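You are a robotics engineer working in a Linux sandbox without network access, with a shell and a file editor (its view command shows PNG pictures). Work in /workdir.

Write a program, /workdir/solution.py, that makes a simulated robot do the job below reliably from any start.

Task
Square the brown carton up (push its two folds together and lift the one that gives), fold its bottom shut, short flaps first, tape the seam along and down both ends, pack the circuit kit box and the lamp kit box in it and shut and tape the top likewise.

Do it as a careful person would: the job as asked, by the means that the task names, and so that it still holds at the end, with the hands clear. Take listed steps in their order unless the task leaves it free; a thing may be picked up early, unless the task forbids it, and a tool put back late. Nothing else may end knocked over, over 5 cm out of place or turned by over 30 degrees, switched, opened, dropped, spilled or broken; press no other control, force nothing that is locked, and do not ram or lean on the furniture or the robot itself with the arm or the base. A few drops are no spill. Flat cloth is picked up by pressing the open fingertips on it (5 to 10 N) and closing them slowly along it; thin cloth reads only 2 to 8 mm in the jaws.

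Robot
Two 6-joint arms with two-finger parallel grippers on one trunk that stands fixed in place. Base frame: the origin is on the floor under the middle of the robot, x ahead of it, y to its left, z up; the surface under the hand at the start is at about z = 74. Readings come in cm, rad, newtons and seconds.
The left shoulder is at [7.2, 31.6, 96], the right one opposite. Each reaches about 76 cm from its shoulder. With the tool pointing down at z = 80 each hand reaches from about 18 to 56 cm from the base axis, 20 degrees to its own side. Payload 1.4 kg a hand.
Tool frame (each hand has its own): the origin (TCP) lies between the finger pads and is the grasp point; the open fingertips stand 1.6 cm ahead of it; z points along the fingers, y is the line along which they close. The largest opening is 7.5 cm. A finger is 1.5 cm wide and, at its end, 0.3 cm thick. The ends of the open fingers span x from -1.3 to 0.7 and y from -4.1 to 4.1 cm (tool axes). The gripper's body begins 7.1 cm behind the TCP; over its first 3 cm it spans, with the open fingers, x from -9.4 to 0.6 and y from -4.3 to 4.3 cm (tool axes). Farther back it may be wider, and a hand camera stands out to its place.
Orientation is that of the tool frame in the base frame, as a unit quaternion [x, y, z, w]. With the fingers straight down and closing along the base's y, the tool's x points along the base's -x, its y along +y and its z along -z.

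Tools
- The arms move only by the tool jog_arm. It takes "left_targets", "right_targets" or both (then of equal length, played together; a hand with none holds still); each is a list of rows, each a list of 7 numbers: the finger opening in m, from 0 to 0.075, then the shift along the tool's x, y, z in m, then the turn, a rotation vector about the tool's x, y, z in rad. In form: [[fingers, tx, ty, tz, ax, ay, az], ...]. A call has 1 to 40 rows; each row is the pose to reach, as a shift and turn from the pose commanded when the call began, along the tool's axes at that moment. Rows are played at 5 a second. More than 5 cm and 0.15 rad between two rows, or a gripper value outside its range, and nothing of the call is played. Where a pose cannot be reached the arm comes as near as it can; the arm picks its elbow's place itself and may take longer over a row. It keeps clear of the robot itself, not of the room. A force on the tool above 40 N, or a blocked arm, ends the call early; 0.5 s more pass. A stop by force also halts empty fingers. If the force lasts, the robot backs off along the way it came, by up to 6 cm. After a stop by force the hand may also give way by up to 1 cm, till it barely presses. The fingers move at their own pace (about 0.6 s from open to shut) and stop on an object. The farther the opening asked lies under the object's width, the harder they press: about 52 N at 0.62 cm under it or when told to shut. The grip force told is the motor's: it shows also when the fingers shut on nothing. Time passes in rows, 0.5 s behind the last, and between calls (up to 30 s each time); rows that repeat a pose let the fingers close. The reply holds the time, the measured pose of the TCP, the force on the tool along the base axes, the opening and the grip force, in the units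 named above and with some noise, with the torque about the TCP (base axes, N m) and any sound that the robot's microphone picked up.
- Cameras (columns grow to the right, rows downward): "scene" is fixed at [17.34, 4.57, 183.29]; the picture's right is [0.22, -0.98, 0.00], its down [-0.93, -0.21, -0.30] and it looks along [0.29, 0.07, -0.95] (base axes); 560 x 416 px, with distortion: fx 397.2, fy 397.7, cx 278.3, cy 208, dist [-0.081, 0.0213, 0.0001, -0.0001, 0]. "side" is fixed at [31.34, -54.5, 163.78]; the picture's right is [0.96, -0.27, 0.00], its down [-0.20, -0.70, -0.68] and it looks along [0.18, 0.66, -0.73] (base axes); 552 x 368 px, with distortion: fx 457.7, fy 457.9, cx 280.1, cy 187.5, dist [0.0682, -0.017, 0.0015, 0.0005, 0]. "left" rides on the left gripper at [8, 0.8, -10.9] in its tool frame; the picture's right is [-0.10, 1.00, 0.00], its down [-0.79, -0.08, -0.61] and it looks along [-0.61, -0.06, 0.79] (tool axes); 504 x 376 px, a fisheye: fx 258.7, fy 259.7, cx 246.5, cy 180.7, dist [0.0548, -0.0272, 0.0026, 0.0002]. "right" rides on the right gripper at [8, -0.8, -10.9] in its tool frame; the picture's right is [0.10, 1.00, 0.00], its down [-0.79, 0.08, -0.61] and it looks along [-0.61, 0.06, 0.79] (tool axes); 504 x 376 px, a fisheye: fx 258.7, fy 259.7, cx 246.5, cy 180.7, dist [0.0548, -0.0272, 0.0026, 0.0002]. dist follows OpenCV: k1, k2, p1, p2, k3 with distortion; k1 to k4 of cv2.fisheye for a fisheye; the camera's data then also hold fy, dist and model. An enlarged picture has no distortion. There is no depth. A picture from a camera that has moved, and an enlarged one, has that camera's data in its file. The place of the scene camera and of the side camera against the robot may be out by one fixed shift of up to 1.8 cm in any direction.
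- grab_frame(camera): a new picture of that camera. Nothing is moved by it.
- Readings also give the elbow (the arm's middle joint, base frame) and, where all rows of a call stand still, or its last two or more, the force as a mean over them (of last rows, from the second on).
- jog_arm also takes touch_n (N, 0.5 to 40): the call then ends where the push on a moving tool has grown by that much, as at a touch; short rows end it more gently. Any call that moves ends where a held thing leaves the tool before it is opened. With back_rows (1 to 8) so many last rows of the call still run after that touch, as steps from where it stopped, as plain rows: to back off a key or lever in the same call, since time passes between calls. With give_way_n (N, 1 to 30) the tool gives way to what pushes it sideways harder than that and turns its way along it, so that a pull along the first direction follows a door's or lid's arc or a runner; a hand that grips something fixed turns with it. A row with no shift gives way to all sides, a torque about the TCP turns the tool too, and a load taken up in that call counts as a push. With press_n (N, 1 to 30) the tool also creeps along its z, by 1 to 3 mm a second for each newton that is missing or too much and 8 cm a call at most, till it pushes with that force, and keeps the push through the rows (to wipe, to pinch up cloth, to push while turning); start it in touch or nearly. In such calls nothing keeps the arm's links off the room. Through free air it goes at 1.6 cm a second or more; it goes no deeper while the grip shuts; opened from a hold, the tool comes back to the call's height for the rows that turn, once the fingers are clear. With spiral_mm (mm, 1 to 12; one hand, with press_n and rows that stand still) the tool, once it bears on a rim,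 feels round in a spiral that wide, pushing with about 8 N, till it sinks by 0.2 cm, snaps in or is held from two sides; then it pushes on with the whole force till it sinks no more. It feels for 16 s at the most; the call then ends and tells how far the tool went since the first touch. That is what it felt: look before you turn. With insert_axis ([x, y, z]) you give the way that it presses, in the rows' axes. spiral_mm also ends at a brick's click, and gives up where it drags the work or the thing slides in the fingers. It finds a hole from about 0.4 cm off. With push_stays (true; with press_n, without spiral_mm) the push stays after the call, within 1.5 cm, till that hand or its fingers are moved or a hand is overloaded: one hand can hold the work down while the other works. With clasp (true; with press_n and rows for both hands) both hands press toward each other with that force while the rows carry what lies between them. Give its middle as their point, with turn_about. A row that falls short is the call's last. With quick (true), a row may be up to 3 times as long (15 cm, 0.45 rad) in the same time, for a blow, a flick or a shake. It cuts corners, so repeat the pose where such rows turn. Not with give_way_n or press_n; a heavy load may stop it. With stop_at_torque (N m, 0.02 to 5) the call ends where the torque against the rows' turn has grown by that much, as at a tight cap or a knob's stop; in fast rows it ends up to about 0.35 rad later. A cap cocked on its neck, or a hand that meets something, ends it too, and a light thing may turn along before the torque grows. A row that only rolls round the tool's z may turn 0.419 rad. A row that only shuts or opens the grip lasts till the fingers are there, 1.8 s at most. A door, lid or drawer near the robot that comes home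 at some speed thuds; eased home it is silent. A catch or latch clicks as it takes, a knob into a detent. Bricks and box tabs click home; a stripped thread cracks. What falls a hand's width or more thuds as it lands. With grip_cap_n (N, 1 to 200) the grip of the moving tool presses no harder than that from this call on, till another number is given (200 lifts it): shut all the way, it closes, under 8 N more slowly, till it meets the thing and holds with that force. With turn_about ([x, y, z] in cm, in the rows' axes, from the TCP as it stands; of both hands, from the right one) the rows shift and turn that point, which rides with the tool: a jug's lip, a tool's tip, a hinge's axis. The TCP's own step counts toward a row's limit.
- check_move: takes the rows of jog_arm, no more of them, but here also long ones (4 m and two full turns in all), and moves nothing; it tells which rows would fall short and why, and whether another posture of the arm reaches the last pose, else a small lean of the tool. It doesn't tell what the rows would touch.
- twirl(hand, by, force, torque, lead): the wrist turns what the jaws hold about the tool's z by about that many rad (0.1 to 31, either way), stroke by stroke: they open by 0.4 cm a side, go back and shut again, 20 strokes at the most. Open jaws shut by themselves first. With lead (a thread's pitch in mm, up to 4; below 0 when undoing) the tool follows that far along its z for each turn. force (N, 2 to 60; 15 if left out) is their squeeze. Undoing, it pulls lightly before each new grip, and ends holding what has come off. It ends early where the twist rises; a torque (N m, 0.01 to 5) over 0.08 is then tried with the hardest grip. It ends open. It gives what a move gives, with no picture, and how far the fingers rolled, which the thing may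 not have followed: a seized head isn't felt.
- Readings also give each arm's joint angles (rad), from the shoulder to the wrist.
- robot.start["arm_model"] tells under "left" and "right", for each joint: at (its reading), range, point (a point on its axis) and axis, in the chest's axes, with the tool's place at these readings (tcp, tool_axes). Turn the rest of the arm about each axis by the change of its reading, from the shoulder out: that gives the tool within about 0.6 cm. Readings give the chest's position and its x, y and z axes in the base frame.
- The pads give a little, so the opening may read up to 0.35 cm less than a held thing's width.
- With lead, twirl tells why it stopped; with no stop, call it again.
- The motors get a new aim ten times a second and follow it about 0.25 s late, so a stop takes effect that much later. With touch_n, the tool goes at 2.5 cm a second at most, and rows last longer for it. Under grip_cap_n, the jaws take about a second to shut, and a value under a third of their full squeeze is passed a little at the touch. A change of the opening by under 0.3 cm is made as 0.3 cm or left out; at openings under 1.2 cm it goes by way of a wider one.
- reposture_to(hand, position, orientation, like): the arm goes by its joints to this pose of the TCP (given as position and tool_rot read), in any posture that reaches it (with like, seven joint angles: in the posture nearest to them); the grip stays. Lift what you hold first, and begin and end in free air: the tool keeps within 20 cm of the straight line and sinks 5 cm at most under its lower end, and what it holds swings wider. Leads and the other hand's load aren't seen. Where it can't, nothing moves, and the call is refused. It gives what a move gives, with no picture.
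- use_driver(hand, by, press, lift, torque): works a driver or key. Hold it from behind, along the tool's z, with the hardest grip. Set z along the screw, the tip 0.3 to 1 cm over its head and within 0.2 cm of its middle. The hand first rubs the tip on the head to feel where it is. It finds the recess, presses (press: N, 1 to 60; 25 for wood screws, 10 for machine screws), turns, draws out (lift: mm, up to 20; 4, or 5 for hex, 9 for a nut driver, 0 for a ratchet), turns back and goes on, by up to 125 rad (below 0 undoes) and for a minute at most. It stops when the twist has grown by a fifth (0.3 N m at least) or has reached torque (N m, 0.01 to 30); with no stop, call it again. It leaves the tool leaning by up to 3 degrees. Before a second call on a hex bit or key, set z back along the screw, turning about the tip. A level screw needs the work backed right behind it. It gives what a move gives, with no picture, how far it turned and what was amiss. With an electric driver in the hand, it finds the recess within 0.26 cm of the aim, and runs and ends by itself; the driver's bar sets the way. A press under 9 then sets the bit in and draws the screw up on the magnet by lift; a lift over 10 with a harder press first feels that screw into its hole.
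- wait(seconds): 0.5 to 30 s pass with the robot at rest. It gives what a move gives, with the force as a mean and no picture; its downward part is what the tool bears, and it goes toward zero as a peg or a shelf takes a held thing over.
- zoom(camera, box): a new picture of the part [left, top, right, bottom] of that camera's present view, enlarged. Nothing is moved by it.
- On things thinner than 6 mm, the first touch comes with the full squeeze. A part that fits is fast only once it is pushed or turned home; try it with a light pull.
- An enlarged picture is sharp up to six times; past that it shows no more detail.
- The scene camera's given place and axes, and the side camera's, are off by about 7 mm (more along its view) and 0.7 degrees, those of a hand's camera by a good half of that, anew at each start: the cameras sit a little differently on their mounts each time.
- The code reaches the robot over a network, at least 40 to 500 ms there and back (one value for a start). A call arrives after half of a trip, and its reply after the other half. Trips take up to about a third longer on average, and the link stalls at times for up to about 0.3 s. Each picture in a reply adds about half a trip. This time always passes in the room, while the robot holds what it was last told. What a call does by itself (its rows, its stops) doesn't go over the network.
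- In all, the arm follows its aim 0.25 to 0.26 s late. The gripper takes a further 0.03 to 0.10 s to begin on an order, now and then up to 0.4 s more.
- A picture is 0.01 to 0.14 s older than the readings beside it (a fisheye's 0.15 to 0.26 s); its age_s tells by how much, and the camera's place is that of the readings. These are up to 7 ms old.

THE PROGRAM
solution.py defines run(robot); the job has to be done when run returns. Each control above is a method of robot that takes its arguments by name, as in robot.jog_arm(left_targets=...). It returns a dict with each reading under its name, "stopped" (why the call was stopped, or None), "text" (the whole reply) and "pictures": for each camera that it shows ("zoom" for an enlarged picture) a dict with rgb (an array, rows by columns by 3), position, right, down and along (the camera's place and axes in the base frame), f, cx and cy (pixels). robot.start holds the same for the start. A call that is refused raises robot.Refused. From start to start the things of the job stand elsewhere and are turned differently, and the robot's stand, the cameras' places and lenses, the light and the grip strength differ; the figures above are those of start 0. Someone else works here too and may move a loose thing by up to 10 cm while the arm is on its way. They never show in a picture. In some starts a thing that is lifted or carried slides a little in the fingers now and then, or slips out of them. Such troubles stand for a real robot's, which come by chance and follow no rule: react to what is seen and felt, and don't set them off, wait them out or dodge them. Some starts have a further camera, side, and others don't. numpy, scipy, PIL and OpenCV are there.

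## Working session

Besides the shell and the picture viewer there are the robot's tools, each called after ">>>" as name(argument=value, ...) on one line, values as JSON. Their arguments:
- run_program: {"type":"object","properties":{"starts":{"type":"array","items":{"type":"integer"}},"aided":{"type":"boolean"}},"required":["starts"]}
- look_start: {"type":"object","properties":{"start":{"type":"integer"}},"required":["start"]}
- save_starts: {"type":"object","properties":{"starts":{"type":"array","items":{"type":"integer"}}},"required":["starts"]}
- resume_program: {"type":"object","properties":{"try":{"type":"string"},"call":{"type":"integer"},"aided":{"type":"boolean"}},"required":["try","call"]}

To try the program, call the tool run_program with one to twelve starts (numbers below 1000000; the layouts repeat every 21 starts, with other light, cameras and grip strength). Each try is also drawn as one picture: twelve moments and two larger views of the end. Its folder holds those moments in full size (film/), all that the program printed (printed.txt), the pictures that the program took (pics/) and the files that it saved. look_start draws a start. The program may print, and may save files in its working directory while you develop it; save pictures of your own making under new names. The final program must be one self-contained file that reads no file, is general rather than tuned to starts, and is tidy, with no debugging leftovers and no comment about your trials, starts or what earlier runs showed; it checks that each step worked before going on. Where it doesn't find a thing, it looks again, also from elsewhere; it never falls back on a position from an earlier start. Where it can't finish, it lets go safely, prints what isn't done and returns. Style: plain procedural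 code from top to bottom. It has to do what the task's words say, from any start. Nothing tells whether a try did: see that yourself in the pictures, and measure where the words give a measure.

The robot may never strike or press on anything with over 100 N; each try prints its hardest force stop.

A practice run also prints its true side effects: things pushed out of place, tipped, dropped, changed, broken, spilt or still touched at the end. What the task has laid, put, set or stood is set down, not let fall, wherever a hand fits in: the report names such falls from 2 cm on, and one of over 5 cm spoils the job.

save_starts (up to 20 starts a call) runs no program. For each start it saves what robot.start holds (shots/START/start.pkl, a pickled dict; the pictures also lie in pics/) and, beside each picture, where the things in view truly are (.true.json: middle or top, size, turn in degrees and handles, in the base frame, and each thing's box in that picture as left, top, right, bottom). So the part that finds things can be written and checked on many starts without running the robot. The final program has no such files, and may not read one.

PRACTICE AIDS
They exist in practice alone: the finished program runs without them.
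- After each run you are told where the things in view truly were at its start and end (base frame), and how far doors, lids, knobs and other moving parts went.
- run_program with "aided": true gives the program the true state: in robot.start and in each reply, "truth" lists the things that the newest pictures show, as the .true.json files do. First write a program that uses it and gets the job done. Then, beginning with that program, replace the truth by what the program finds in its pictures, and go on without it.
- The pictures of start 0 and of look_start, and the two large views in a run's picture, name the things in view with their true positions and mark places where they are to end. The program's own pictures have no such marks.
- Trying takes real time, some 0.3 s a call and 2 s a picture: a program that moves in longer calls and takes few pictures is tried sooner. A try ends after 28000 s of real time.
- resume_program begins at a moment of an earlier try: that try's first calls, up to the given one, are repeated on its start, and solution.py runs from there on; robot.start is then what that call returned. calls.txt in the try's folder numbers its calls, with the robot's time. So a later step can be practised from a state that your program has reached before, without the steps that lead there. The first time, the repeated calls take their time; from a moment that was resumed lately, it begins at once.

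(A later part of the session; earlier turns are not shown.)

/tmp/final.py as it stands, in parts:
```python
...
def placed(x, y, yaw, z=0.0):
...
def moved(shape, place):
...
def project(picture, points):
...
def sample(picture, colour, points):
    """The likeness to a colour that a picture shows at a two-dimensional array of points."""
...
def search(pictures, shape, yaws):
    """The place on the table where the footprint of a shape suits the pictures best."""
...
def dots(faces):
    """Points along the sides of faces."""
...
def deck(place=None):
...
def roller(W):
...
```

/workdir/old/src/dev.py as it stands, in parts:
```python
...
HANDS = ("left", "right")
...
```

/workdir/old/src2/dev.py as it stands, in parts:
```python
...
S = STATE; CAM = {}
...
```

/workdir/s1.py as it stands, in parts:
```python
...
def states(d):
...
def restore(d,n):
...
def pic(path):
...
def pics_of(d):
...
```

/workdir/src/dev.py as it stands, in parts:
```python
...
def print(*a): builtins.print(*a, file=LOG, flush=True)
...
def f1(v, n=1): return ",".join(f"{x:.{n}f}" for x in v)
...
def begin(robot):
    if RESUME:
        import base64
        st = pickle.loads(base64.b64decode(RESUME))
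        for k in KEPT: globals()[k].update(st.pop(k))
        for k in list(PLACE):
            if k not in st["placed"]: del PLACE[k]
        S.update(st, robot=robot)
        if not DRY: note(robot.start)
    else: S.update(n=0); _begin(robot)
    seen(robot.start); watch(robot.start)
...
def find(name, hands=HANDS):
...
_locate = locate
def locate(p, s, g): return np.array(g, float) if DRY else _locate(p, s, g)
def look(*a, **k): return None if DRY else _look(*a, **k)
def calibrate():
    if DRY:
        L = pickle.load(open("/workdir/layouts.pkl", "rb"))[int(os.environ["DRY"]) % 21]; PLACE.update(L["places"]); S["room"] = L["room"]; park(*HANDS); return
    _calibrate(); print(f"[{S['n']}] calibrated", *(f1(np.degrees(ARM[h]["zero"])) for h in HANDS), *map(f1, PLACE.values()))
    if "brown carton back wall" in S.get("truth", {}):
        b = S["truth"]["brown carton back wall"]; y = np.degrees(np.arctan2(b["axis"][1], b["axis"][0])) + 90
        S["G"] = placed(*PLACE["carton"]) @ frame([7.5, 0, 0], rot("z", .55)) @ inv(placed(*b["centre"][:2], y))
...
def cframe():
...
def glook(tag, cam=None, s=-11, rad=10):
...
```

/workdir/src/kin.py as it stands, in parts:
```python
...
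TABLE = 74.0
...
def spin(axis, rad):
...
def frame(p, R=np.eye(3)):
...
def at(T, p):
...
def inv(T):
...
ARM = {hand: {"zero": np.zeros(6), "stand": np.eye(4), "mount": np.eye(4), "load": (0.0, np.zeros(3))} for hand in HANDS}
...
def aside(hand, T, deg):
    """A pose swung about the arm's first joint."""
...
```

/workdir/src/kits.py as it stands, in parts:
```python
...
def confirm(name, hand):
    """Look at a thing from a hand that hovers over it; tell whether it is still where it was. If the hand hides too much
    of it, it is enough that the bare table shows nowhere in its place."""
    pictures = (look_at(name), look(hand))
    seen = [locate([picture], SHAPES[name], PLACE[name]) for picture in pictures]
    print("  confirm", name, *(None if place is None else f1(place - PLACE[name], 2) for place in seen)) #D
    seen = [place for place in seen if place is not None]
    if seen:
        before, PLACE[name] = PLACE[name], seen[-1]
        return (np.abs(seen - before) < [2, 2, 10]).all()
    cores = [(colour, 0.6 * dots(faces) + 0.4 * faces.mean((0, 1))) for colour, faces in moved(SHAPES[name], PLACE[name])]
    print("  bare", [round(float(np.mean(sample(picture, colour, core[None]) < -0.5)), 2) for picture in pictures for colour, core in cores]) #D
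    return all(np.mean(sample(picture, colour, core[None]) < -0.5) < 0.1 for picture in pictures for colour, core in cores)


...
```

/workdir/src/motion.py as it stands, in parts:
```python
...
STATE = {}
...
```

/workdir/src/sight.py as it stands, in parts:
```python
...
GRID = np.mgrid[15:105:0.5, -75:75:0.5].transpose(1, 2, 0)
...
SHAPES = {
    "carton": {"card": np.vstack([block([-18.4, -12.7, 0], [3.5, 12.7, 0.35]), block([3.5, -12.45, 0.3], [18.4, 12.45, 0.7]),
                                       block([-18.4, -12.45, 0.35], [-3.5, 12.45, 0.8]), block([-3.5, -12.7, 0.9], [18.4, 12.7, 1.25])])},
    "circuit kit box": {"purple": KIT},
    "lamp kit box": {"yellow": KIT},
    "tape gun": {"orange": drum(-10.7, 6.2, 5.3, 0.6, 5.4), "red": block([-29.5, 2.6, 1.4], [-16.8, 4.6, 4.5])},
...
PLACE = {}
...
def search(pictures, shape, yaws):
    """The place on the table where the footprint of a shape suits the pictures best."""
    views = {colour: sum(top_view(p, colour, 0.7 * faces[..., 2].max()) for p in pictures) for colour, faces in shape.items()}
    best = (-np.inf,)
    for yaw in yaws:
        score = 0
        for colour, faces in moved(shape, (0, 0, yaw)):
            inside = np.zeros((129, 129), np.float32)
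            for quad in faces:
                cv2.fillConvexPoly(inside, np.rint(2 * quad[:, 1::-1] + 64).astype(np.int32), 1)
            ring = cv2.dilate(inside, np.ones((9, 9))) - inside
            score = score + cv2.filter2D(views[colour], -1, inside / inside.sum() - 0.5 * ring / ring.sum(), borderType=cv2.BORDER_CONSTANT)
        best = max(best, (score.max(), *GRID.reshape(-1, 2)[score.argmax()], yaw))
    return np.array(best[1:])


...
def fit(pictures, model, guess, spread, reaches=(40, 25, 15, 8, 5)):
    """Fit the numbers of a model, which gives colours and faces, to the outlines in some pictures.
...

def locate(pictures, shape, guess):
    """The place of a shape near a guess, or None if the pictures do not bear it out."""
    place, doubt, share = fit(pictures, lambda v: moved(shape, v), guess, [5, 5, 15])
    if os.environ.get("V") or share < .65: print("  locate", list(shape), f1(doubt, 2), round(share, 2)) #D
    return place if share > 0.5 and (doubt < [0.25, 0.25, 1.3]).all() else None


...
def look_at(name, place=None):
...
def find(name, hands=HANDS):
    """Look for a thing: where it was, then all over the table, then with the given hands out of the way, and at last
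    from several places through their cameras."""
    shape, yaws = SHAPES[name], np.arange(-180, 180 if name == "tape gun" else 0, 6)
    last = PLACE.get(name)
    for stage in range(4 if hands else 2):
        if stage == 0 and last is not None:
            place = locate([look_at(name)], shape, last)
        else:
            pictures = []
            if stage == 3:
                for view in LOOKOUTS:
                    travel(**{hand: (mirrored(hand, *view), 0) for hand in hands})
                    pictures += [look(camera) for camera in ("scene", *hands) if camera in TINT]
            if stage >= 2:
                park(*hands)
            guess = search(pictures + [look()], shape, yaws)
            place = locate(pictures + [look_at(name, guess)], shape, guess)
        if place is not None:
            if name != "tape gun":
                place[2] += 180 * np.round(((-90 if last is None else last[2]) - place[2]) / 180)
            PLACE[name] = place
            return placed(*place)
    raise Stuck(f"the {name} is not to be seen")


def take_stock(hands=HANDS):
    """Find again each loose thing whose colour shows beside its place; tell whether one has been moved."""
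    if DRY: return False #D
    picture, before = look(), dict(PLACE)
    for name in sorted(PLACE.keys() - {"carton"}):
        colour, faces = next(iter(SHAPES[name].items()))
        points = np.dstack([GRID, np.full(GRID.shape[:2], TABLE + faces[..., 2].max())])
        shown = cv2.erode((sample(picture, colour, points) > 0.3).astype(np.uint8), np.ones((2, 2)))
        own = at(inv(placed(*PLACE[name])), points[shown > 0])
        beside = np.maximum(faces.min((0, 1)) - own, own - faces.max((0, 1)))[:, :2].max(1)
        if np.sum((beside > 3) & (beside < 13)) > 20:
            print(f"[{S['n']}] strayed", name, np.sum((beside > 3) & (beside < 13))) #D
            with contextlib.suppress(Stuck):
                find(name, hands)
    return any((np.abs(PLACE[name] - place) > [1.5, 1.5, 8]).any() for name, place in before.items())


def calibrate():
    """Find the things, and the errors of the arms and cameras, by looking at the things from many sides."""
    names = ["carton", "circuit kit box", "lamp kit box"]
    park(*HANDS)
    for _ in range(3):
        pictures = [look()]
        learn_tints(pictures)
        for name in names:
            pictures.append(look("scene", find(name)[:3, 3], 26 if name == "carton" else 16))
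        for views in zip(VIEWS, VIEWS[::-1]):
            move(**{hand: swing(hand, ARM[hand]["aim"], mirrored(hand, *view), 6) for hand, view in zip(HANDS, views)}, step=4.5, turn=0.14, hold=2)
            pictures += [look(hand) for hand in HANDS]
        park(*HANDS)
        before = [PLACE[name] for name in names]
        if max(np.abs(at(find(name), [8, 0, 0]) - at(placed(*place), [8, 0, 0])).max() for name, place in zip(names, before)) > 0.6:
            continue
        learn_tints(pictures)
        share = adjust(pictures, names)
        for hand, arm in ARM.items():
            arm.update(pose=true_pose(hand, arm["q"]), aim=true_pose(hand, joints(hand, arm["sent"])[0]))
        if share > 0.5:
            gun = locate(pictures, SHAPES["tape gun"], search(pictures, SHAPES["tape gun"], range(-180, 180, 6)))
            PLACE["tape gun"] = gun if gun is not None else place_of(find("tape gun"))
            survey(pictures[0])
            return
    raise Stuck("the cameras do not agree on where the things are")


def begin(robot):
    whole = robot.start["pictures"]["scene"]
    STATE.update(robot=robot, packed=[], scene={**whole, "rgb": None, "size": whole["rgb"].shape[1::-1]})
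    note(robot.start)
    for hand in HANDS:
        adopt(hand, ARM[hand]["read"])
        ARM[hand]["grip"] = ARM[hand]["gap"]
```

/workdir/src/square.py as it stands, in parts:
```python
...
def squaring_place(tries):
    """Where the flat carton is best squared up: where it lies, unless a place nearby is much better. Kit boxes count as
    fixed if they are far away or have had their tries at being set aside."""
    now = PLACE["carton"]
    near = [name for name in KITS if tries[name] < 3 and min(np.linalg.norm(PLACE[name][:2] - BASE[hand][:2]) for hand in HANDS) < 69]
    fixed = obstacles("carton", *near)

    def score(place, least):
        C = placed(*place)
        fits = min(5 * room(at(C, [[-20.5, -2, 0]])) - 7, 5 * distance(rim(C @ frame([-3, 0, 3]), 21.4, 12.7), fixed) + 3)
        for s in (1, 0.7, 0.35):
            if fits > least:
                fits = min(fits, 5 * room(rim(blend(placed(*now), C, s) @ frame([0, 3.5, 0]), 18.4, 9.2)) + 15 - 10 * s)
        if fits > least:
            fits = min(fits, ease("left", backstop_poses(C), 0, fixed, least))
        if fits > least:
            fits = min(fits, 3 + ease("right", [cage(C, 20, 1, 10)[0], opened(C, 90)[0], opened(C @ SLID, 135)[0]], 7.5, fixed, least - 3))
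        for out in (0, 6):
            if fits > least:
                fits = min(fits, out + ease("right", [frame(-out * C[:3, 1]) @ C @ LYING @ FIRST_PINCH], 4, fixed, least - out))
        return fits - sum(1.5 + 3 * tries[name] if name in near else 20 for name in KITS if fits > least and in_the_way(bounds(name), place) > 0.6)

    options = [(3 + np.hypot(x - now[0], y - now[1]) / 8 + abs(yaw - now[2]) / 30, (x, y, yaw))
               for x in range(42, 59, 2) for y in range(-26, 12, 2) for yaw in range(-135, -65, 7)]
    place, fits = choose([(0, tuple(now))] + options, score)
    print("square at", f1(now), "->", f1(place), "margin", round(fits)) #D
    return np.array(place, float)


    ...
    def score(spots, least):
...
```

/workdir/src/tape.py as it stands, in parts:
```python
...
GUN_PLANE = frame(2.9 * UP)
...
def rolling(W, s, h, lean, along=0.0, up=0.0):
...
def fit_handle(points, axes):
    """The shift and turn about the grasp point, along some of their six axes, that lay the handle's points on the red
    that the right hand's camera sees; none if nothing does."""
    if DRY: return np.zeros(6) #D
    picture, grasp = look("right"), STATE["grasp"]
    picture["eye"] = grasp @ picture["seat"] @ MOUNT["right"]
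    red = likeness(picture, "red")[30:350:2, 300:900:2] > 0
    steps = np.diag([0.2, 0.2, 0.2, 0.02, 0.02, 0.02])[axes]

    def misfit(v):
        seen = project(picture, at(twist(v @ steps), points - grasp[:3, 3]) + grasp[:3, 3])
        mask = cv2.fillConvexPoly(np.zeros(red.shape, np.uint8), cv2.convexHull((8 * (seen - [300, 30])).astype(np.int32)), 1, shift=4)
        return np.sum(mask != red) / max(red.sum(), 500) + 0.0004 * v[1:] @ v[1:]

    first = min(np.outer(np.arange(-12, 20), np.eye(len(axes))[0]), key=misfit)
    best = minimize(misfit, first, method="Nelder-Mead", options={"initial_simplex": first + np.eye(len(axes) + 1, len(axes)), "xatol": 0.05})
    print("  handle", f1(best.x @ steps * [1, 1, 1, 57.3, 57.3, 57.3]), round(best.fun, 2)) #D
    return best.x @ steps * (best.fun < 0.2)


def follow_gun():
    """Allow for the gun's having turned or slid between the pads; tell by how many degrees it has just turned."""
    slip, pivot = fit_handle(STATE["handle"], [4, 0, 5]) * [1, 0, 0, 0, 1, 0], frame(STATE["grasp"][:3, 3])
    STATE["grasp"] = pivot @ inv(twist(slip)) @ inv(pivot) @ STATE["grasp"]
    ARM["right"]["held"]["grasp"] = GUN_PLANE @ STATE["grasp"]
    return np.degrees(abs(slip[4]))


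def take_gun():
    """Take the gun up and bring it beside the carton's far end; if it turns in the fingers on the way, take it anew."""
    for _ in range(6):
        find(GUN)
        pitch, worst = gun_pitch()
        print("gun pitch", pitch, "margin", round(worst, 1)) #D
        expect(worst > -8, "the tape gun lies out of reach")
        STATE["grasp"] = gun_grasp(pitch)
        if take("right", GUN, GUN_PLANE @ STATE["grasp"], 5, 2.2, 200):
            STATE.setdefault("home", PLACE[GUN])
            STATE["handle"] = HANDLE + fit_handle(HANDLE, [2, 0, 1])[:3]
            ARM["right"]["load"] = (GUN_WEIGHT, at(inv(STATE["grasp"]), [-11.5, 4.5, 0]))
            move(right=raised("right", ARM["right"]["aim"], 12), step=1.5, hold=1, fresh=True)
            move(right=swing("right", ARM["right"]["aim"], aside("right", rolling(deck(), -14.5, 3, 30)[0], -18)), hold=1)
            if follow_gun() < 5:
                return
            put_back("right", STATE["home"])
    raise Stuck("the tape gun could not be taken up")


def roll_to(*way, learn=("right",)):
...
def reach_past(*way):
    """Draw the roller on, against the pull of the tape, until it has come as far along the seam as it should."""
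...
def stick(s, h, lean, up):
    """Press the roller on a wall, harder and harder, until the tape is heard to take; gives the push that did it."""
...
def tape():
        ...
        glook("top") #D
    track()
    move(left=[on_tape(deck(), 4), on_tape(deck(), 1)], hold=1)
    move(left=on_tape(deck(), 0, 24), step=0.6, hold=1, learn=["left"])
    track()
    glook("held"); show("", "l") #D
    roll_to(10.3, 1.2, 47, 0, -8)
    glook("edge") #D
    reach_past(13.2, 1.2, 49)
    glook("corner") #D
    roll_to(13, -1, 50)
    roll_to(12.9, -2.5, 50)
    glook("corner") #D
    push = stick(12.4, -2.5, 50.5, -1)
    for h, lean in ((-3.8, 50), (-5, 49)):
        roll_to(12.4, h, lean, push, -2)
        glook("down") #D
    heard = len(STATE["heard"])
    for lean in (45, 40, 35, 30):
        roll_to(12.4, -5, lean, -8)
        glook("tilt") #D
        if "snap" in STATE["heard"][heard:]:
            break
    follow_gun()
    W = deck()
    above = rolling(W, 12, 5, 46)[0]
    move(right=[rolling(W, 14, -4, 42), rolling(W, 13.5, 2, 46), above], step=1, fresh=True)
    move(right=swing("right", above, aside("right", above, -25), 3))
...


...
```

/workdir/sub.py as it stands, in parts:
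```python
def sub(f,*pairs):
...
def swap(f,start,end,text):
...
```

```bash
cd /workdir && python3 - <<'E'
exec(open('/workdir/s1.py').read())
d='runs/109_start53'; P=pics_of(d); restore(d,236)
print(SHAPES['carton']['card'].shape, PLACE['carton'])
whole=pic(P[236]); z=pic(P[237]); 
yaws=np.arange(-180,0,6)
g=search([whole],SHAPES['carton'],yaws); print(g)
v,dd,sh=fit([z],lambda v: moved(SHAPES['carton'],v),g,[5,5,15]); print(v,dd,sh)
c,y=cframe(); t=[*c[:2],y]
v2,dd,sh=fit([z],lambda v: moved(SHAPES['carton'],v),t,[5,5,15]); print(t,v2,dd,sh)
def draw(p,place):
    im=np.clip(p['rgb'][...,::-1]*1.3,0,255).astype(np.uint8).copy()
    for c,f in moved(SHAPES['carton'],place):
        for q in project(p,f): cv2.polylines(im,[q.astype(np.int32)],True,(255,255,255),1)
    return cv2.resize(im,(560,450))
cv2.imwrite('/workdir/v/a.jpg',np.hstack([draw(whole,g),draw(z,v),draw(z,v2)]))
E
```

```text
(10, 4, 3) [  40.24   -7.59 -173.67]
[ 45.5  -6.  -78. ]
[ 47.02  -9.77 -79.34] [0.13 0.11 1.07] 0.36
[np.float64(49.81962421422783), np.float64(-5.905057883200539), -170.0] [  49.76   -5.64 -169.05] [0.07 0.08 0.61] 0.9464285714285714
```

View /workdir/v/a.jpg

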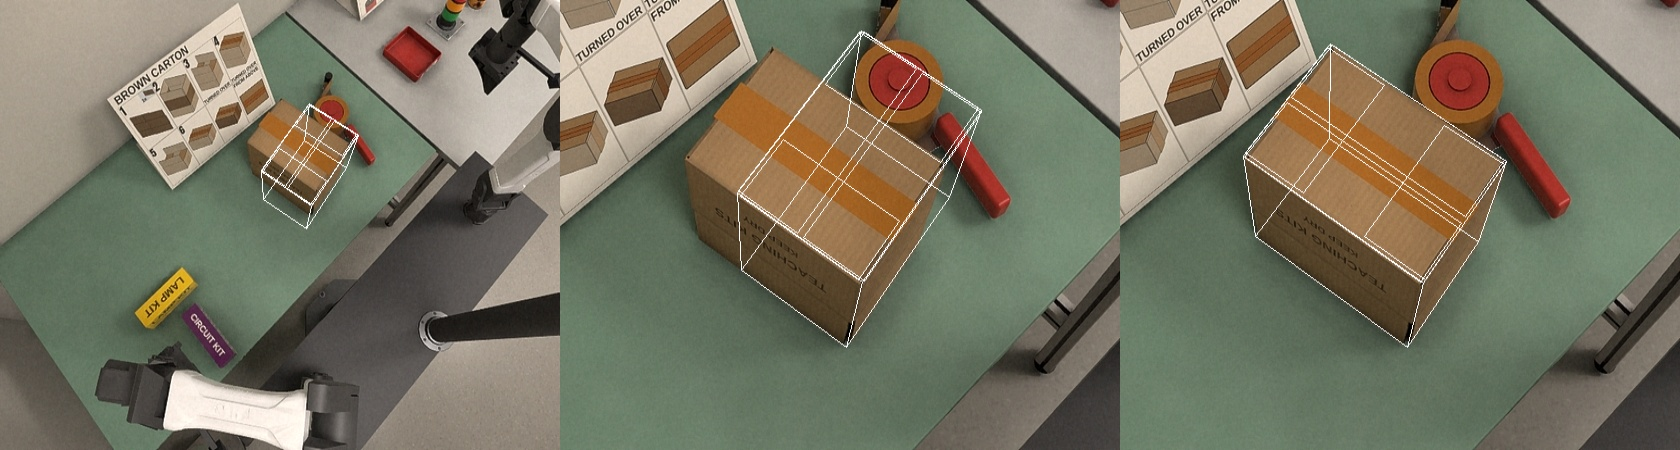

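```bash
cd /workdir && python3 - <<'E'
exec(open('/workdir/s1.py').read())
d='runs/109_start54'; P=pics_of(d); print({k:v.split('/')[-1] for k,v in P.items() if 68<k<80 or 148<k<160})
ims=[]
n=min(k for k in P if k>70 and 'left' in P[k]); restore(d,n)
for p in (pic(P[n-1]),pic(P[n])):
    name='circuit kit box'; im=np.clip(p['rgb'][...,::-1]*1.3,0,255).astype(np.uint8).copy()
    for colour,faces in moved(SHAPES[name],PLACE[name]):
        core=0.6*dots(faces)+0.4*faces.mean((0,1))
        v=sample(p,colour,core[None])[0]; w=sample(p,'card',core[None])[0]; print(np.mean(v<-.5),np.mean(w<-.5))
        for xy,s in zip(project(p,core),v): cv2.circle(im,tuple(xy.astype(int)),2,(0,0,255) if s<-.5 else (255,255,255),-1)
    ims.append(cv2.resize(im,(600,450)))
restore(d,151); picture=pic(P[151]); name='tape gun'
colour, faces = next(iter(SHAPES[name].items()))
points = np.dstack([GRID, np.full(GRID.shape[:2], TABLE + faces[..., 2].max())])
shown = cv2.erode((sample(picture, colour, points) > 0.3).astype(np.uint8), np.ones((2, 2)))
own = at(inv(placed(*PLACE[name])), points[shown > 0])
beside = np.maximum(faces.min((0, 1)) - own, own - faces.max((0, 1)))[:, :2].max(1)
im=np.clip(picture['rgb'][...,::-1]*1.3,0,255).astype(np.uint8).copy()
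for xy in project(picture,points[shown>0][(beside>3)&(beside<13)]): cv2.circle(im,tuple(xy.astype(int)),2,(255,0,0),-1)
ims.append(cv2.resize(im,(600,450)))
cv2.imwrite('/workdir/v/a.jpg',np.hstack(ims))
E
```

```text
{159: '186_zoom.png', 157: '184_zoom.png', 156: '182_zoom.png', 155: '181_zoom.png', 154: '180_zoom.png', 153: '179_zoom.png', 152: '178_zoom.png', 151: '177_zoom.png', 149: '175_zoom.png', 79: '095_zoom.png', 78: '094_zoom.png', 76: '091_zoom.png', 74: '089_left.png', 73: '088_zoom.png', 71: '085_zoom.png', 70: '084_zoom.png', 69: '083_zoom.png'}
0.175 0.0
0.0 0.0
```

View /workdir/v/a.jpg

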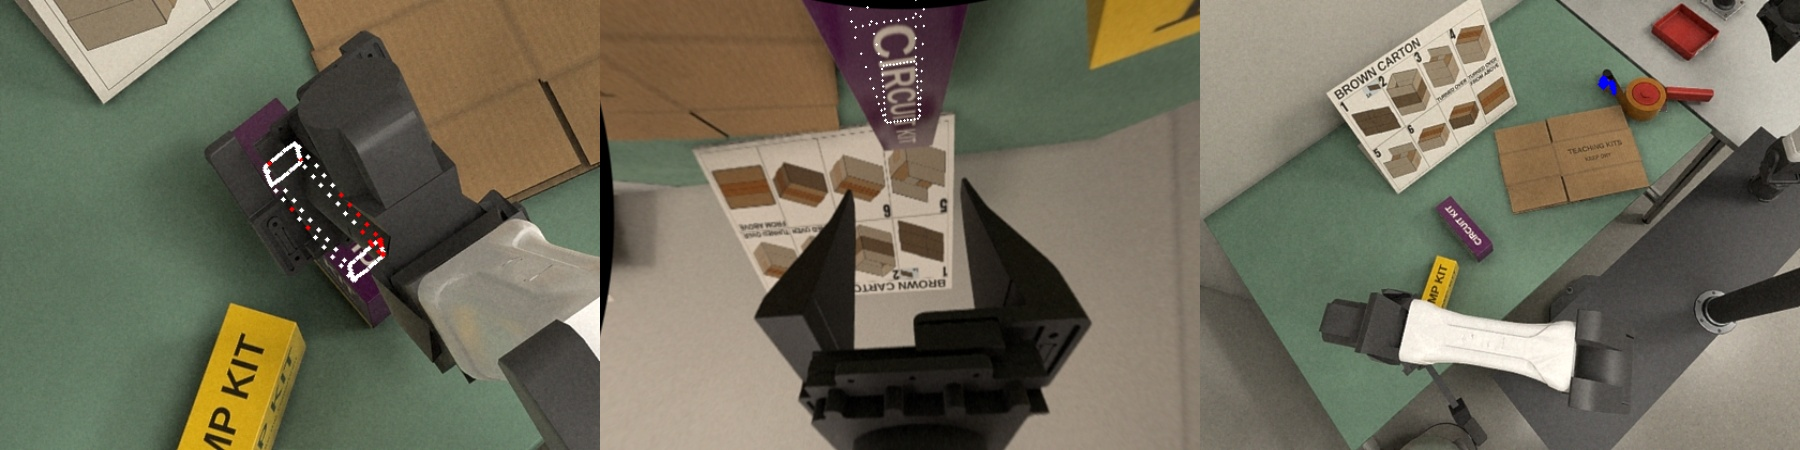

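```bash
cd /workdir && python3 - <<'E'
exec(open('/workdir/s1.py').read())
import re
rows=[]
for d in sorted(d for p in ('103','106','107','109') for d in glob.glob(f'/workdir/runs/{p}_*')):
    L=[l for l in open(d+'/log.txt') if re.match(r'\[\d+\] corner roller',l)]; st=states(d[9:])
    for l in L[1::2]:
        n=int(l[1:].split(']')[0]); o=[]
        for m in (n-2,n-1,n):
            s=dict(st[m])
            for k in KEPT: globals()[k].update(s.pop(k))
            S.update(s); o+=list(roller(deck())[[0,2]])
        t=l.split()[4].split(',')
        rows.append((d[14:],n,*o,float(t[0]),float(t[2])))
R=np.array([r[2:] for r in rows]); print(len(R)); print(np.percentile(R,[0,10,50,90,100],axis=0).round(1))
for r in sorted(rows,key=lambda r:-r[7])[:7]: print(r[0],r[1],f1(r[2:]))
E
```

```text
65
[[12.8 -2.3 12.3 -2.3 12.7 -3.2 11.7 -4.2]
 [12.9  0.5 13.  -1.5 12.8 -2.8 12.5 -2.9]
 [13.3  1.2 13.3 -1.  13.  -2.5 12.8 -2. ]
 [13.8  1.7 13.7 -0.4 13.4 -2.1 13.5 -1.2]
 [14.6  2.4 14.   1.1 13.8  0.7 14.   0.7]]
109_start53 208 14.1,1.6,14.0,1.1,13.2,0.7,11.7,0.7
107_start53 245 13.6,1.8,13.8,0.9,13.2,0.6,11.8,0.7
103_start45 423 12.9,-0.3,12.9,-0.3,12.9,-0.3,12.6,0.3
103_start43 412 13.8,-1.4,13.8,-1.4,13.8,-1.5,13.9,-0.7
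107_start55 389 12.9,1.2,13.0,-0.7,12.7,-2.0,12.6,-1.8
109_start57 409 13.1,1.1,13.3,-0.8,12.8,-2.1,12.6,-2.0
103_start47 449 12.8,1.2,13.1,-0.8,12.9,-2.1,12.7,-1.2
```

```bash
cd /workdir && python3 - <<'E'
exec(open('sub.py').read())
swap('tape.py','def follow_gun():','def take_gun():','''def follow_gun():
    """Allow for the gun's having turned between the pads; tell by how many degrees it has just turned."""
    turn, pivot = fit_handle(STATE["handle"], [4, 5])[4], STATE["grasp"][:3, 3]
    STATE["grasp"] = frame(pivot, spin("y", -turn)) @ frame(-pivot) @ STATE["grasp"]
    ARM["right"]["held"]["grasp"] = GUN_PLANE @ STATE["grasp"]
    return np.degrees(abs(turn))


''')
sub('tape.py',('(best.fun < 0.2)','(best.fun < 0.1)'),
('''    reach_past(13.2, 1.2, 49)
    glook("corner") #D
    roll_to(13, -1, 50)
    roll_to(12.9, -2.5, 50)
    glook("corner") #D
    push = stick(12.4, -2.5, 50.5, -1)
''','''    for end in (12.4, 13.4, 14.4):
        reach_past(end + 0.8, 1.2, 49)
        glook("corner") #D
        roll_to(end + 0.6, -1, 50)
        if roller(deck())[2] < 0.3:
            break
        print("!! on the corner") #D
    roll_to(end + 0.5, -2.5, 50)
    glook("corner") #D
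    push = stick(end, -2.5, 50.5, -1)
'''),
('roll_to(12.4, h, lean, push, -2)','roll_to(end, h, lean, push, -2)'),
('roll_to(12.4, -5, lean, -8)','roll_to(end, -5, lean, -8)'),
('[rolling(W, 14, -4, 42), rolling(W, 13.5, 2, 46), above]','[rolling(W, end + 1.6, -4, 42), rolling(W, end + 1.1, 2, 46), above]'))
sub('kits.py',('''    cores = [(colour, 0.6 * dots(faces) + 0.4 * faces.mean((0, 1))) for colour, faces in moved(SHAPES[name], PLACE[name])]
    print("  bare", [round(float(np.mean(sample(picture, colour, core[None]) < -0.5)), 2) for picture in pictures for colour, core in cores]) #D
    return all(np.mean(sample(picture, colour, core[None]) < -0.5) < 0.1 for picture in pictures for colour, core in cores)
''','''    cores = [0.6 * dots(faces) + 0.4 * faces.mean((0, 1)) for _, faces in moved(SHAPES[name], PLACE[name])]
    print("  bare", [round(float(np.mean(sample(picture, "card", core[None]) < -0.5)), 2) for picture in pictures for core in cores]) #D
    return all(np.mean(sample(picture, "card", core[None]) < -0.5) < 0.1 for picture in pictures for core in cores)
'''))
sub('square.py',('if tries[name] < 3 and min(','if min('),
('''Kit boxes count as
    fixed if they are far away or have had their tries at being set aside."""''','''A kit box in the way
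    counts the more, the more tries at setting it aside it has had; one that is far away counts as fixed."""'''))
swap('sight.py','def take_stock(','def calibrate(','''def shown_beside(picture, name):
    """How much of a thing's colour a picture shows a little way off its place."""
    colour, faces = next(iter(SHAPES[name].items()))
    points = np.dstack([GRID, np.full(GRID.shape[:2], TABLE + faces[..., 2].max())])
    shown = cv2.erode((sample(picture, colour, points) > 0.3).astype(np.uint8), np.ones((2, 2)))
    own = at(inv(placed(*PLACE[name])), points[shown > 0])
    beside = np.maximum(faces.min((0, 1)) - own, own - faces.max((0, 1)))[:, :2].max(1)
    return np.sum((beside > 3) & (beside < 13))


def take_stock(hands=HANDS):
    """Find again each loose thing of whose colour more shows beside its place than before; tell whether one has been moved."""
    if DRY: return False #D
    picture, before = look(), dict(PLACE)
    for name in sorted(PLACE.keys() - {"carton"}):
        if shown_beside(picture, name) > 20 + STATE["beside"].get(name, 0):
            print(f"[{S['n']}] strayed", name, shown_beside(picture, name)) #D
            with contextlib.suppress(Stuck):
                find(name, hands)
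                STATE["beside"][name] = shown_beside(picture, name)
    return any((np.abs(PLACE[name] - place) > [1.5, 1.5, 8]).any() for name, place in before.items())


''')
sub('sight.py',('STATE.update(robot=robot, packed=[], ','STATE.update(robot=robot, packed=[], beside={}, '),
('''    """The place on the table where the footprint of a shape suits the pictures best."""''','''    """The places on the table where the footprint of a shape suits the pictures best, the best first, each turned well
    apart from the others."""'''),
('''    best = (-np.inf,)
    for yaw in yaws:''','''    found, places = [], []
    for yaw in yaws:'''),
('''        best = max(best, (score.max(), *GRID.reshape(-1, 2)[score.argmax()], yaw))
    return np.array(best[1:])
''','''        found.append((score.max(), *GRID.reshape(-1, 2)[score.argmax()], yaw))
    for _, *place in sorted(found, reverse=True):
        if all(abs(place[2] - other[2]) > 25 for other in places):
            places.append(np.array(place))
    return places[:5]
'''),
('''def locate(pictures, shape, guess):
    """The place of a shape near a guess, or None if the pictures do not bear it out."""
    place, doubt, share = fit(pictures, lambda v: moved(shape, v), guess, [5, 5, 15])
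    if os.environ.get("V") or share < .65: print("  locate", list(shape), f1(doubt, 2), round(share, 2)) #D
    return place if share > 0.5 and (doubt < [0.25, 0.25, 1.3]).all() else None
''','''def locate(pictures, shape, *guesses):
    """The place of a shape near one of some guesses, or None if the pictures bear none of them out."""
    best, least = None, 0.5
    for guess in guesses:
        place, doubt, share = fit(pictures, lambda v: moved(shape, v), guess, [5, 5, 15])
        if os.environ.get("V") or share < .65 and guess is guesses[0]: print("  locate", list(shape), f1(doubt, 2), round(share, 2)) #D
        if share > least + 0.1 * (guess is not guesses[0]) and (doubt < [0.25, 0.25, 1.3]).all():
            best, least = place, share
        if least > 0.7:
            break
    return best
'''),
('''            guess = search(pictures + [look()], shape, yaws)
            place = locate(pictures + [look_at(name, guess)], shape, guess)
''','''            guesses = search(pictures + [look()], shape, yaws)
            place = locate(pictures + [look_at(name, guesses[0])], shape, *guesses)
'''),
('search(pictures, SHAPES["tape gun"], range(-180, 180, 6)))','search(pictures, SHAPES["tape gun"], range(-180, 180, 6))[0])'))
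sub('dev.py',('def locate(p, s, g): return np.array(g, float) if DRY else _locate(p, s, g)','def locate(p, s, *g): return np.array(g[0], float) if DRY else _locate(p, s, *g)'),('S.update(st, robot=robot)','S.update(st, robot=robot); S.setdefault("beside", {})'))
E
python3 - <<'E'
exec(open('/workdir/s1.py').read())
os.environ['V']='1'
d='runs/109_start53'; P=pics_of(d); restore(d,236)
whole=pic(P[236]); z=pic(P[237]); G=search([whole],SHAPES['carton'],np.arange(-180,0,6)); print(G); print(_locate([z],SHAPES['carton'],*G))
E
```

```text
[array([ 45.5,  -6. , -78. ]), array([  47.5,   -1. , -174. ]), array([48., -1., -6.]), array([  47. ,   -1.5, -144. ]), array([  51.5,   -5.5, -108. ])]
  locate ['card'] 0.13,0.11,1.07 0.36
  locate ['card'] 0.07,0.08,0.62 0.94
[  49.77   -5.64 -169.12]
```

```bash
cd /workdir && cat ev.sh; N=14 W=130 ./ev.sh 109 2>&1 | grep -v "start5[34]" | head -90; python3 tapes.py 109
```

```text
#!/bin/bash
# events of a batch: ev.sh 093
for d in $(ls -d runs/$1_start* | sort -t t -k3 -n); do echo "== ${d##*/} $(grep -c . $d/log.txt)"; grep -E "\*\*|!!|STOP|Stopped|heard|find .* took|SHORT|resync|DROP|far flap|line up" $d/log.txt | grep -v "heard snap" | cut -c1-${W:-130} | head -${N:-8}; done
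[213] ** tape gun slid in hand 1.3,0.9,-0.1 tilt 92
[214] STOP stopped in row 8 (right hand): the force on the tool passed its limit at 40 N (the readings are from after the stop); t
resync right 0.0,0.0,0.0
[217] ** tape gun slid in hand -1.2,-0.7,0.2 tilt 91
resync left 0.5,-3.4,-7.9
Stopped: the carton is not to be seen. Not done: tape the bottom, pack the kit boxes, fold the top shut, tape the top.
[67] find lamp kit box took 15 calls 37.5,39.6,-58.6 -> 37.5,39.6,-58.6
[106] ** tape gun moved -1.2,-2.6,0.0 tilt 0
[107] ** tape gun moved -1.7,-2.5,0.0 tilt 0
[108] ** tape gun moved -1.6,-2.9,0.0 tilt 0
[109] ** tape gun moved -0.5,-1.7,0.0 tilt 0
!! [114] right margin 13.0 clear 0.1 [-40.   1. 101.  75.   5. -40.]
[119] find tape gun took 3 calls 60.4,-27.8,20.3 -> 54.3,-31.6,44.7
!! [120] right margin 13.0 clear 0.1 [-40.   1. 101.  75.   5. -40.]
[148] find tape gun took 6 calls 54.3,-31.4,44.9 -> 54.3,-31.6,44.6
[165] find tape gun took 6 calls 54.3,-31.7,44.6 -> 54.3,-31.6,44.6
[182] find tape gun took 6 calls 54.3,-31.7,44.6 -> 54.3,-31.6,44.6
[199] find tape gun took 6 calls 54.3,-31.6,44.6 -> 54.3,-31.7,44.6
[216] find tape gun took 6 calls 54.3,-31.7,44.6 -> 54.3,-31.6,44.6
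[233] find tape gun took 6 calls 54.3,-31.6,44.6 -> 54.3,-31.7,44.6
== 109_start57 289
[290] ** lamp kit box moved 1.2,0.0,0.0 tilt 0
line up 45.0,-15.8,-182.7 margin 1 12
== 109_start58 332
[52] ** circuit kit box moved 1.4,1.2,0.1 tilt 0
[53] STOP stopped in row 6 (right hand): the held thing left the tool; the commanded pose is now the measured one
resync right 0.0,0.0,0.0
DROPPED 54 62.4,-9.7,83.9
!! [125] right margin -1.9 clear 17.4 [-11.  39.  47.  90.  47. -78.]
!! [128] right margin -0.3 clear 15.9 [-11.  39.  43.  88.  47. -78.]
line up 46.8,-16.8,-182.6 margin 3 12
[297] ** lamp kit box moved 1.7,0.6,0.1 tilt 0
[437] find tape gun took 6 calls 46.6,-60.7,-14.8 -> 46.0,-60.9,-15.6
[497] ** tape gun slid in hand -0.9,-0.9,-0.6 tilt 89
[505] ** tape gun slid in hand 1.1,0.6,0.6 tilt 1
== 109_start59 302
[44] ** circuit kit box moved -7.4,3.9,0.0 tilt 0
[50] find circuit kit box took 3 calls 50.7,17.9,-9.3 -> 43.2,21.7,-9.2
[316] ** lamp kit box moved 1.0,0.2,0.0 tilt 0
== 109_start60 289
[73] ** brown carton moved -3.7,-7.6,0.0 tilt 0
[110] ** carton tipped
[304] ** lamp kit box moved 1.4,0.2,0.0 tilt 0
== 109_start61 344
[381] ** circuit kit box moved 1.1,0.2,0.0 tilt 0
[456] ** tape gun slid in hand 0.7,-1.0,-0.4 tilt 96
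== 109_start62 289
== 109_start63 295
[301] ** circuit kit box moved 1.0,0.1,0.0 tilt 0
== 109_start64 288
[298] ** lamp kit box moved 1.0,0.1,0.0 tilt 0
== 109_start72 342
[381] ** circuit kit box moved 1.1,0.1,0.0 tilt 0
109_start53  170 h-3.8 y-0.9 4 7 9 11* u12.5/-2.6 u12.5/-1.3* u7.6/1.3* H O | y-1.0 -4 -7 -9 -11 -13 d0.5 d0.7* tttS
109_start57  159 h-3.4 y-0.0 4* u12.6/-2.8* u12.7/-1.4* u7.7/1.3* H O | y-1.5 -4 -7* d-4.2 d-5.8 tS
109_start57  373 h-4.3 y-0.8 4 7* u12.6/-2.8 u12.7/-1.6* u11.5/0.5* H O | y-1.0 -4 -7* d-4.2 d-5.1* tS
109_start58  199 h-3.4 y1.0 4 7* u12.7/-2.3 u12.6/-1.0* u7.7/1.3* H O | y0.4 -4 -7* d-4.0 d-5.2* tS
109_start58  456 h-4.1 y0.1 4 7 9 11 13* u12.5/-2.9* u12.6/-1.6* u11.5/0.6* H O | y0.1 -4* d-4.6* d-5.9* tS
109_start59  167 h-3.4 y-0.3 4* u12.7/-2.4* u12.5/-1.3* u7.5/1.2* H O | y0.4 -4 -7* d-3.1 d-4.6* tS
109_start59  387 h-3.4 y-0.2 4 7* u12.6/-1.8* u8.6/1.0* u6.8/1.2 H O | y0.1 -4 -7* d-3.4* d-4.6* tS
109_start60  172 h-3.4 y-0.1 4 7* u12.7/-2.4 u12.5/-1.2* u8.6/1.3* H O | y-0.2 -4 -7* d-3.5 d-4.7* tS
109_start60  382 h-3.7 y-0.4 4* u12.6/-3.3* u12.6/-2.0* u12.5/-0.9 H* O | y-0.6 -4 -7* d-3.9 d-5.3* tS
109_start61  169 h-3.7 y-0.1 4 7* u12.5/-2.5 u12.6/-1.1* u7.8/1.3* H O | y-0.3 -4* d-4.1* d-5.9 tS
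109_start61  251 h-3.3 y-0.2 4 7* u12.6/-2.0 u12.7/-0.8* u7.4/1.3* H O | y-0.1 -4 -7* d-3.6 d-4.6* tS
109_start61  449 h-3.5 y-0.8 4 7* u12.5/-2.7 u12.6/-1.4* u10.9/0.8* H O | y-0.1 -4 -7* d-3.4 d-4.9* tS
109_start62  169 h-3.6 y-0.5 4* u12.7/-2.6 u12.6/-1.4* u11.6/0.9* H O | y-0.8 -4* d-4.3* d-5.9 tS
109_start62  386 h-3.4 y-0.5 4 7* u12.7/-2.4 u12.5/-1.2* u7.1/1.0* H O | y-1.0 -4 -7* d-3.6 d-4.8* tS
109_start63  155 h-3.6 y0.0 4 7* u12.7/-2.3 u12.7/-1.1* u7.3/1.2* H O | y-0.6 -4 -7* d-3.7 d-5.0* tS
109_start63  373 h-3.6 y-0.2 4 7* u12.6/-2.1* u11.4/0.8* u6.7/1.3 H O | y-0.1 -4 -7* d-3.7 d-4.8* tS
109_start64  169 h-3.5 y-0.8 4* u12.6/-2.7* u12.7/-1.4* u8.2/1.3* H O | y0.0 -4 -7* d-3.2 d-4.4* tS
109_start64  367 h-2.3 y-0.1 4* u12.5/-2.1* u12.6/-0.8 u6.3/0.9* H O | y-0.4 -4 -7 -9* d-2.9* d-4.2 tS
109_start72  168 h-4.3 y0.3 4 7* u12.7/-3.1 u12.7/-1.7* u11.9/0.7* H O | y-0.2 -4* d-4.3 d-6.0 tS
109_start72  250 h-3.7 y0.2 4 7* u12.7/-2.4 u12.6/-1.4* u11.0/1.1* H* O | y-0.5 -4 -7* d-3.3 d-4.9* tS
109_start72  449 h-3.9 y-0.5 4 7* u12.4/-3.2* u12.5/-2.1* u12.8/-0.8 H* O | y-0.2 -4 -7* d-3.8 d-5.0* tS
```

```bash
cd /workdir && grep -h "tape r\|^flaps.*,9[0-9]\.\|==== .* tape" runs/109_start61/log.txt runs/109_start72/log.txt | cut -c1-190; grep -h "tape r" runs/109_start{57,58,59,60,62,63,64}/log.txt | awk 'length<90' | cut -c1-120
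```

```text
==== [148] tape the bottom
  tape r 0.21,0.21,0.22,0.21,0.22,0.22,0.21,0.20,0.21,0.20,0.20 b 0.55,0.54,0.52,0.52,0.51,0.50,0.46,0.45,0.44,0.40,0.37
  tape r -0.00,0.01,0.22,0.23,0.22 b -0.00,0.02,0.60,0.59,0.58
  tape r -0.00,-0.00,0.18,0.21,0.21 b -0.02,-0.01,0.39,0.51,0.53
  tape r 0.22,0.21,0.22,0.21,0.21,0.21,0.21,0.21,0.21,0.20,0.19 b 0.55,0.53,0.52,0.51,0.51,0.48,0.46,0.45,0.43,0.39,0.38
  tape r 0.23,0.23,0.22,0.22,0.22 b 0.64,0.63,0.59,0.59,0.57
==== [428] tape the top
  tape r 0.22,0.21,0.21,0.21,0.22,0.22,0.21,0.21,0.20,0.21,0.20 b 0.53,0.52,0.53,0.51,0.49,0.49,0.47,0.43,0.43,0.41,0.40
  tape r 0.22,0.21,0.21,0.21,0.21 b 0.55,0.53,0.52,0.52,0.51
==== [147] tape the bottom
flaps 44.5,-10.0,-176.4,90.0,90.0 0.08,0.11,0.72,10.00,10.00 0.79
  tape r 0.22,0.22,0.21,0.22,0.21,0.21,0.20,0.21,0.20,0.20,0.19 b 0.52,0.50,0.49,0.48,0.46,0.47,0.45,0.42,0.39,0.36,0.34
  tape r -0.01,-0.00,-0.01,0.00,-0.01 b -0.00,-0.01,-0.00,-0.01,-0.00
  tape r -0.01,-0.00,-0.00,-0.00,-0.00 b -0.01,-0.01,-0.00,-0.01,-0.02
flaps 44.9,-9.9,-174.8,90.0,90.0 0.07,0.12,0.67,10.00,10.00 0.78
  tape r 0.22,0.21,0.21,0.21,0.21,0.21,0.20,0.21,0.20,0.19,0.20 b 0.52,0.51,0.49,0.48,0.47,0.46,0.45,0.43,0.40,0.37,0.35
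  tape r 0.23,0.23,0.22,0.22,0.21 b 0.66,0.65,0.61,0.59,0.59
==== [428] tape the top
flaps 43.7,-13.5,-171.9,90.0,90.0 0.08,0.09,0.62,10.00,10.00 0.92
  tape r 0.21,0.21,0.22,0.21,0.20,0.20,0.20,0.20,0.19,0.20,0.18 b 0.50,0.48,0.47,0.45,0.44,0.42,0.40,0.39,0.35,0.33,0.32
  tape r 0.22,0.21,0.22,0.21,0.21 b 0.58,0.57,0.56,0.57,0.55
  tape r 0.23,0.22,0.22,0.25,0.22 b 0.68,0.63,0.68,0.61,0.64
  tape r 0.22,0.19,0.21,0.22,0.23 b 0.56,0.53,0.57,0.52,0.49
  tape r 0.24,0.22,0.23,0.22,0.21 b 0.63,0.61,0.60,0.58,0.58
  tape r 0.22,0.21,0.21,0.21,0.21 b 0.57,0.52,0.54,0.51,0.53
  tape r 0.23,0.22,0.22,0.22,0.22 b 0.67,0.68,0.65,0.56,0.57
  tape r 0.23,0.22,0.21,0.21,0.23 b 0.61,0.55,0.57,0.55,0.53
  tape r 0.22,0.22,0.21,0.21,0.20 b 0.61,0.58,0.55,0.53,0.49
  tape r 0.21,0.20,0.20,0.20,0.19 b 0.47,0.47,0.46,0.46,0.44
  tape r 0.23,0.22,0.22,0.21,0.21 b 0.65,0.61,0.58,0.55,0.56
  tape r 0.22,0.21,0.22,0.21,0.22 b 0.57,0.55,0.56,0.55,0.52
  tape r 0.24,0.23,0.23,0.22,0.20 b 0.67,0.62,0.61,0.58,0.52
  tape r 0.23,0.22,0.21,0.22,0.21 b 0.62,0.59,0.56,0.52,0.53
  tape r 0.23,0.23,0.23,0.22,0.22 b 0.70,0.63,0.66,0.62,0.62
  tape r 0.22,0.21,0.22,0.22,0.22 b 0.59,0.59,0.58,0.56,0.57
```

```bash
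cd /workdir && python3 - <<'E'
exec(open('/workdir/s1.py').read())
ims=[]
for d in ('runs/109_start61','runs/109_start72'):
    P=pics_of(d); ns=[n for n in sorted(P) if 200<n<330 and 'left' in P[n]]; print(ns)
    for n in ns[:3]:
        restore(d,n); p=pic(P[n]); im=np.clip(p['rgb'][...,::-1]*1.3,0,255).astype(np.uint8).copy()
        for xy in project(p,at(deck(),[(11.2,0,h) for h in (0,-1, -1.6, -2.2, -2.8, -3.4)])): cv2.circle(im,tuple(xy.astype(int)),3,(255,0,0),-1)
        ims.append(cv2.resize(im[0:600,160:960],(560,420)))
cv2.imwrite('/workdir/v/a.jpg',np.vstack([np.hstack(ims[:3]),np.hstack(ims[3:6])]))
E
sed -n '/^\[20[0-9]\]/,/^\[225\]/p' runs/109_start72/log.txt | grep roller | cut -c1-130 | head -12
```

```text
[226, 228, 309]
[225, 227, 307]
[202] corner roller true 12.6,-0.5,0.2 l47 read 14.2,0.0,1.0 l46 F-2,1,-4 dc0.2,0.4 z86.6 y-176 rip
[204] corner roller true 12.4,-0.9,-4.0 l48 read 13.8,-0.1,-3.2 l48 F3,0,-4 dc0.2,0.4 z86.6 y-176 
[205] press -4.0 roller true 12.5,-0.7,-4.5 l46 read 13.3,0.0,-3.5 l48 F8,-0,-6 dc0.2,0.4 z86.6 y-176 snap, rip
[206] down roller true 12.6,-0.5,-4.3 l49 read 12.1,0.5,-3.1 l51 F5,-0,-1 dc-1.0,0.3 z86.6 y-174 
[207] down roller true 12.5,-0.7,-6.0 l48 read 11.8,0.4,-4.9 l50 F10,-0,-0 dc-1.3,0.2 z86.6 y-174 
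[208] tilt roller true 12.4,-1.0,-6.2 l44 read 11.6,-0.2,-4.9 l46 F10,-2,-8 dc-1.3,0.2 z86.6 y-174 
[209] tilt roller true 12.5,-1.3,-6.1 l39 read 11.4,-0.4,-4.8 l41 F13,-2,-8 dc-1.4,0.1 z86.6 y-174 snap
[250] ready roller true -13.8,0.2,-3.7 l17 read -13.8,-0.1,-3.8 l17 F2,-0,-4 dc0.4,0.2 z86.6 y-174 
[251] press 4.0 roller true -12.4,0.3,-4.5 l16 read -12.2,-0.2,-4.4 l16 F-14,3,-4 dc0.4,0.2 z86.6 y-174 
[252] press 7.0 roller true -12.6,0.2,-4.0 l17 read -11.9,-0.2,-3.9 l17 F-15,2,-3 dc0.4,0.2 z86.6 y-174 rip
[253] up roller true -12.7,0.2,-2.4 l19 read -11.7,-0.3,-2.4 l17 F-2,-3,-8 dc0.4,0.2 z86.6 y-174 
[254] up roller true -12.6,0.3,-1.4 l21 read -11.7,-0.4,-1.4 l19 F-16,3,-4 dc0.4,0.2 z86.6 y-174 rip
```

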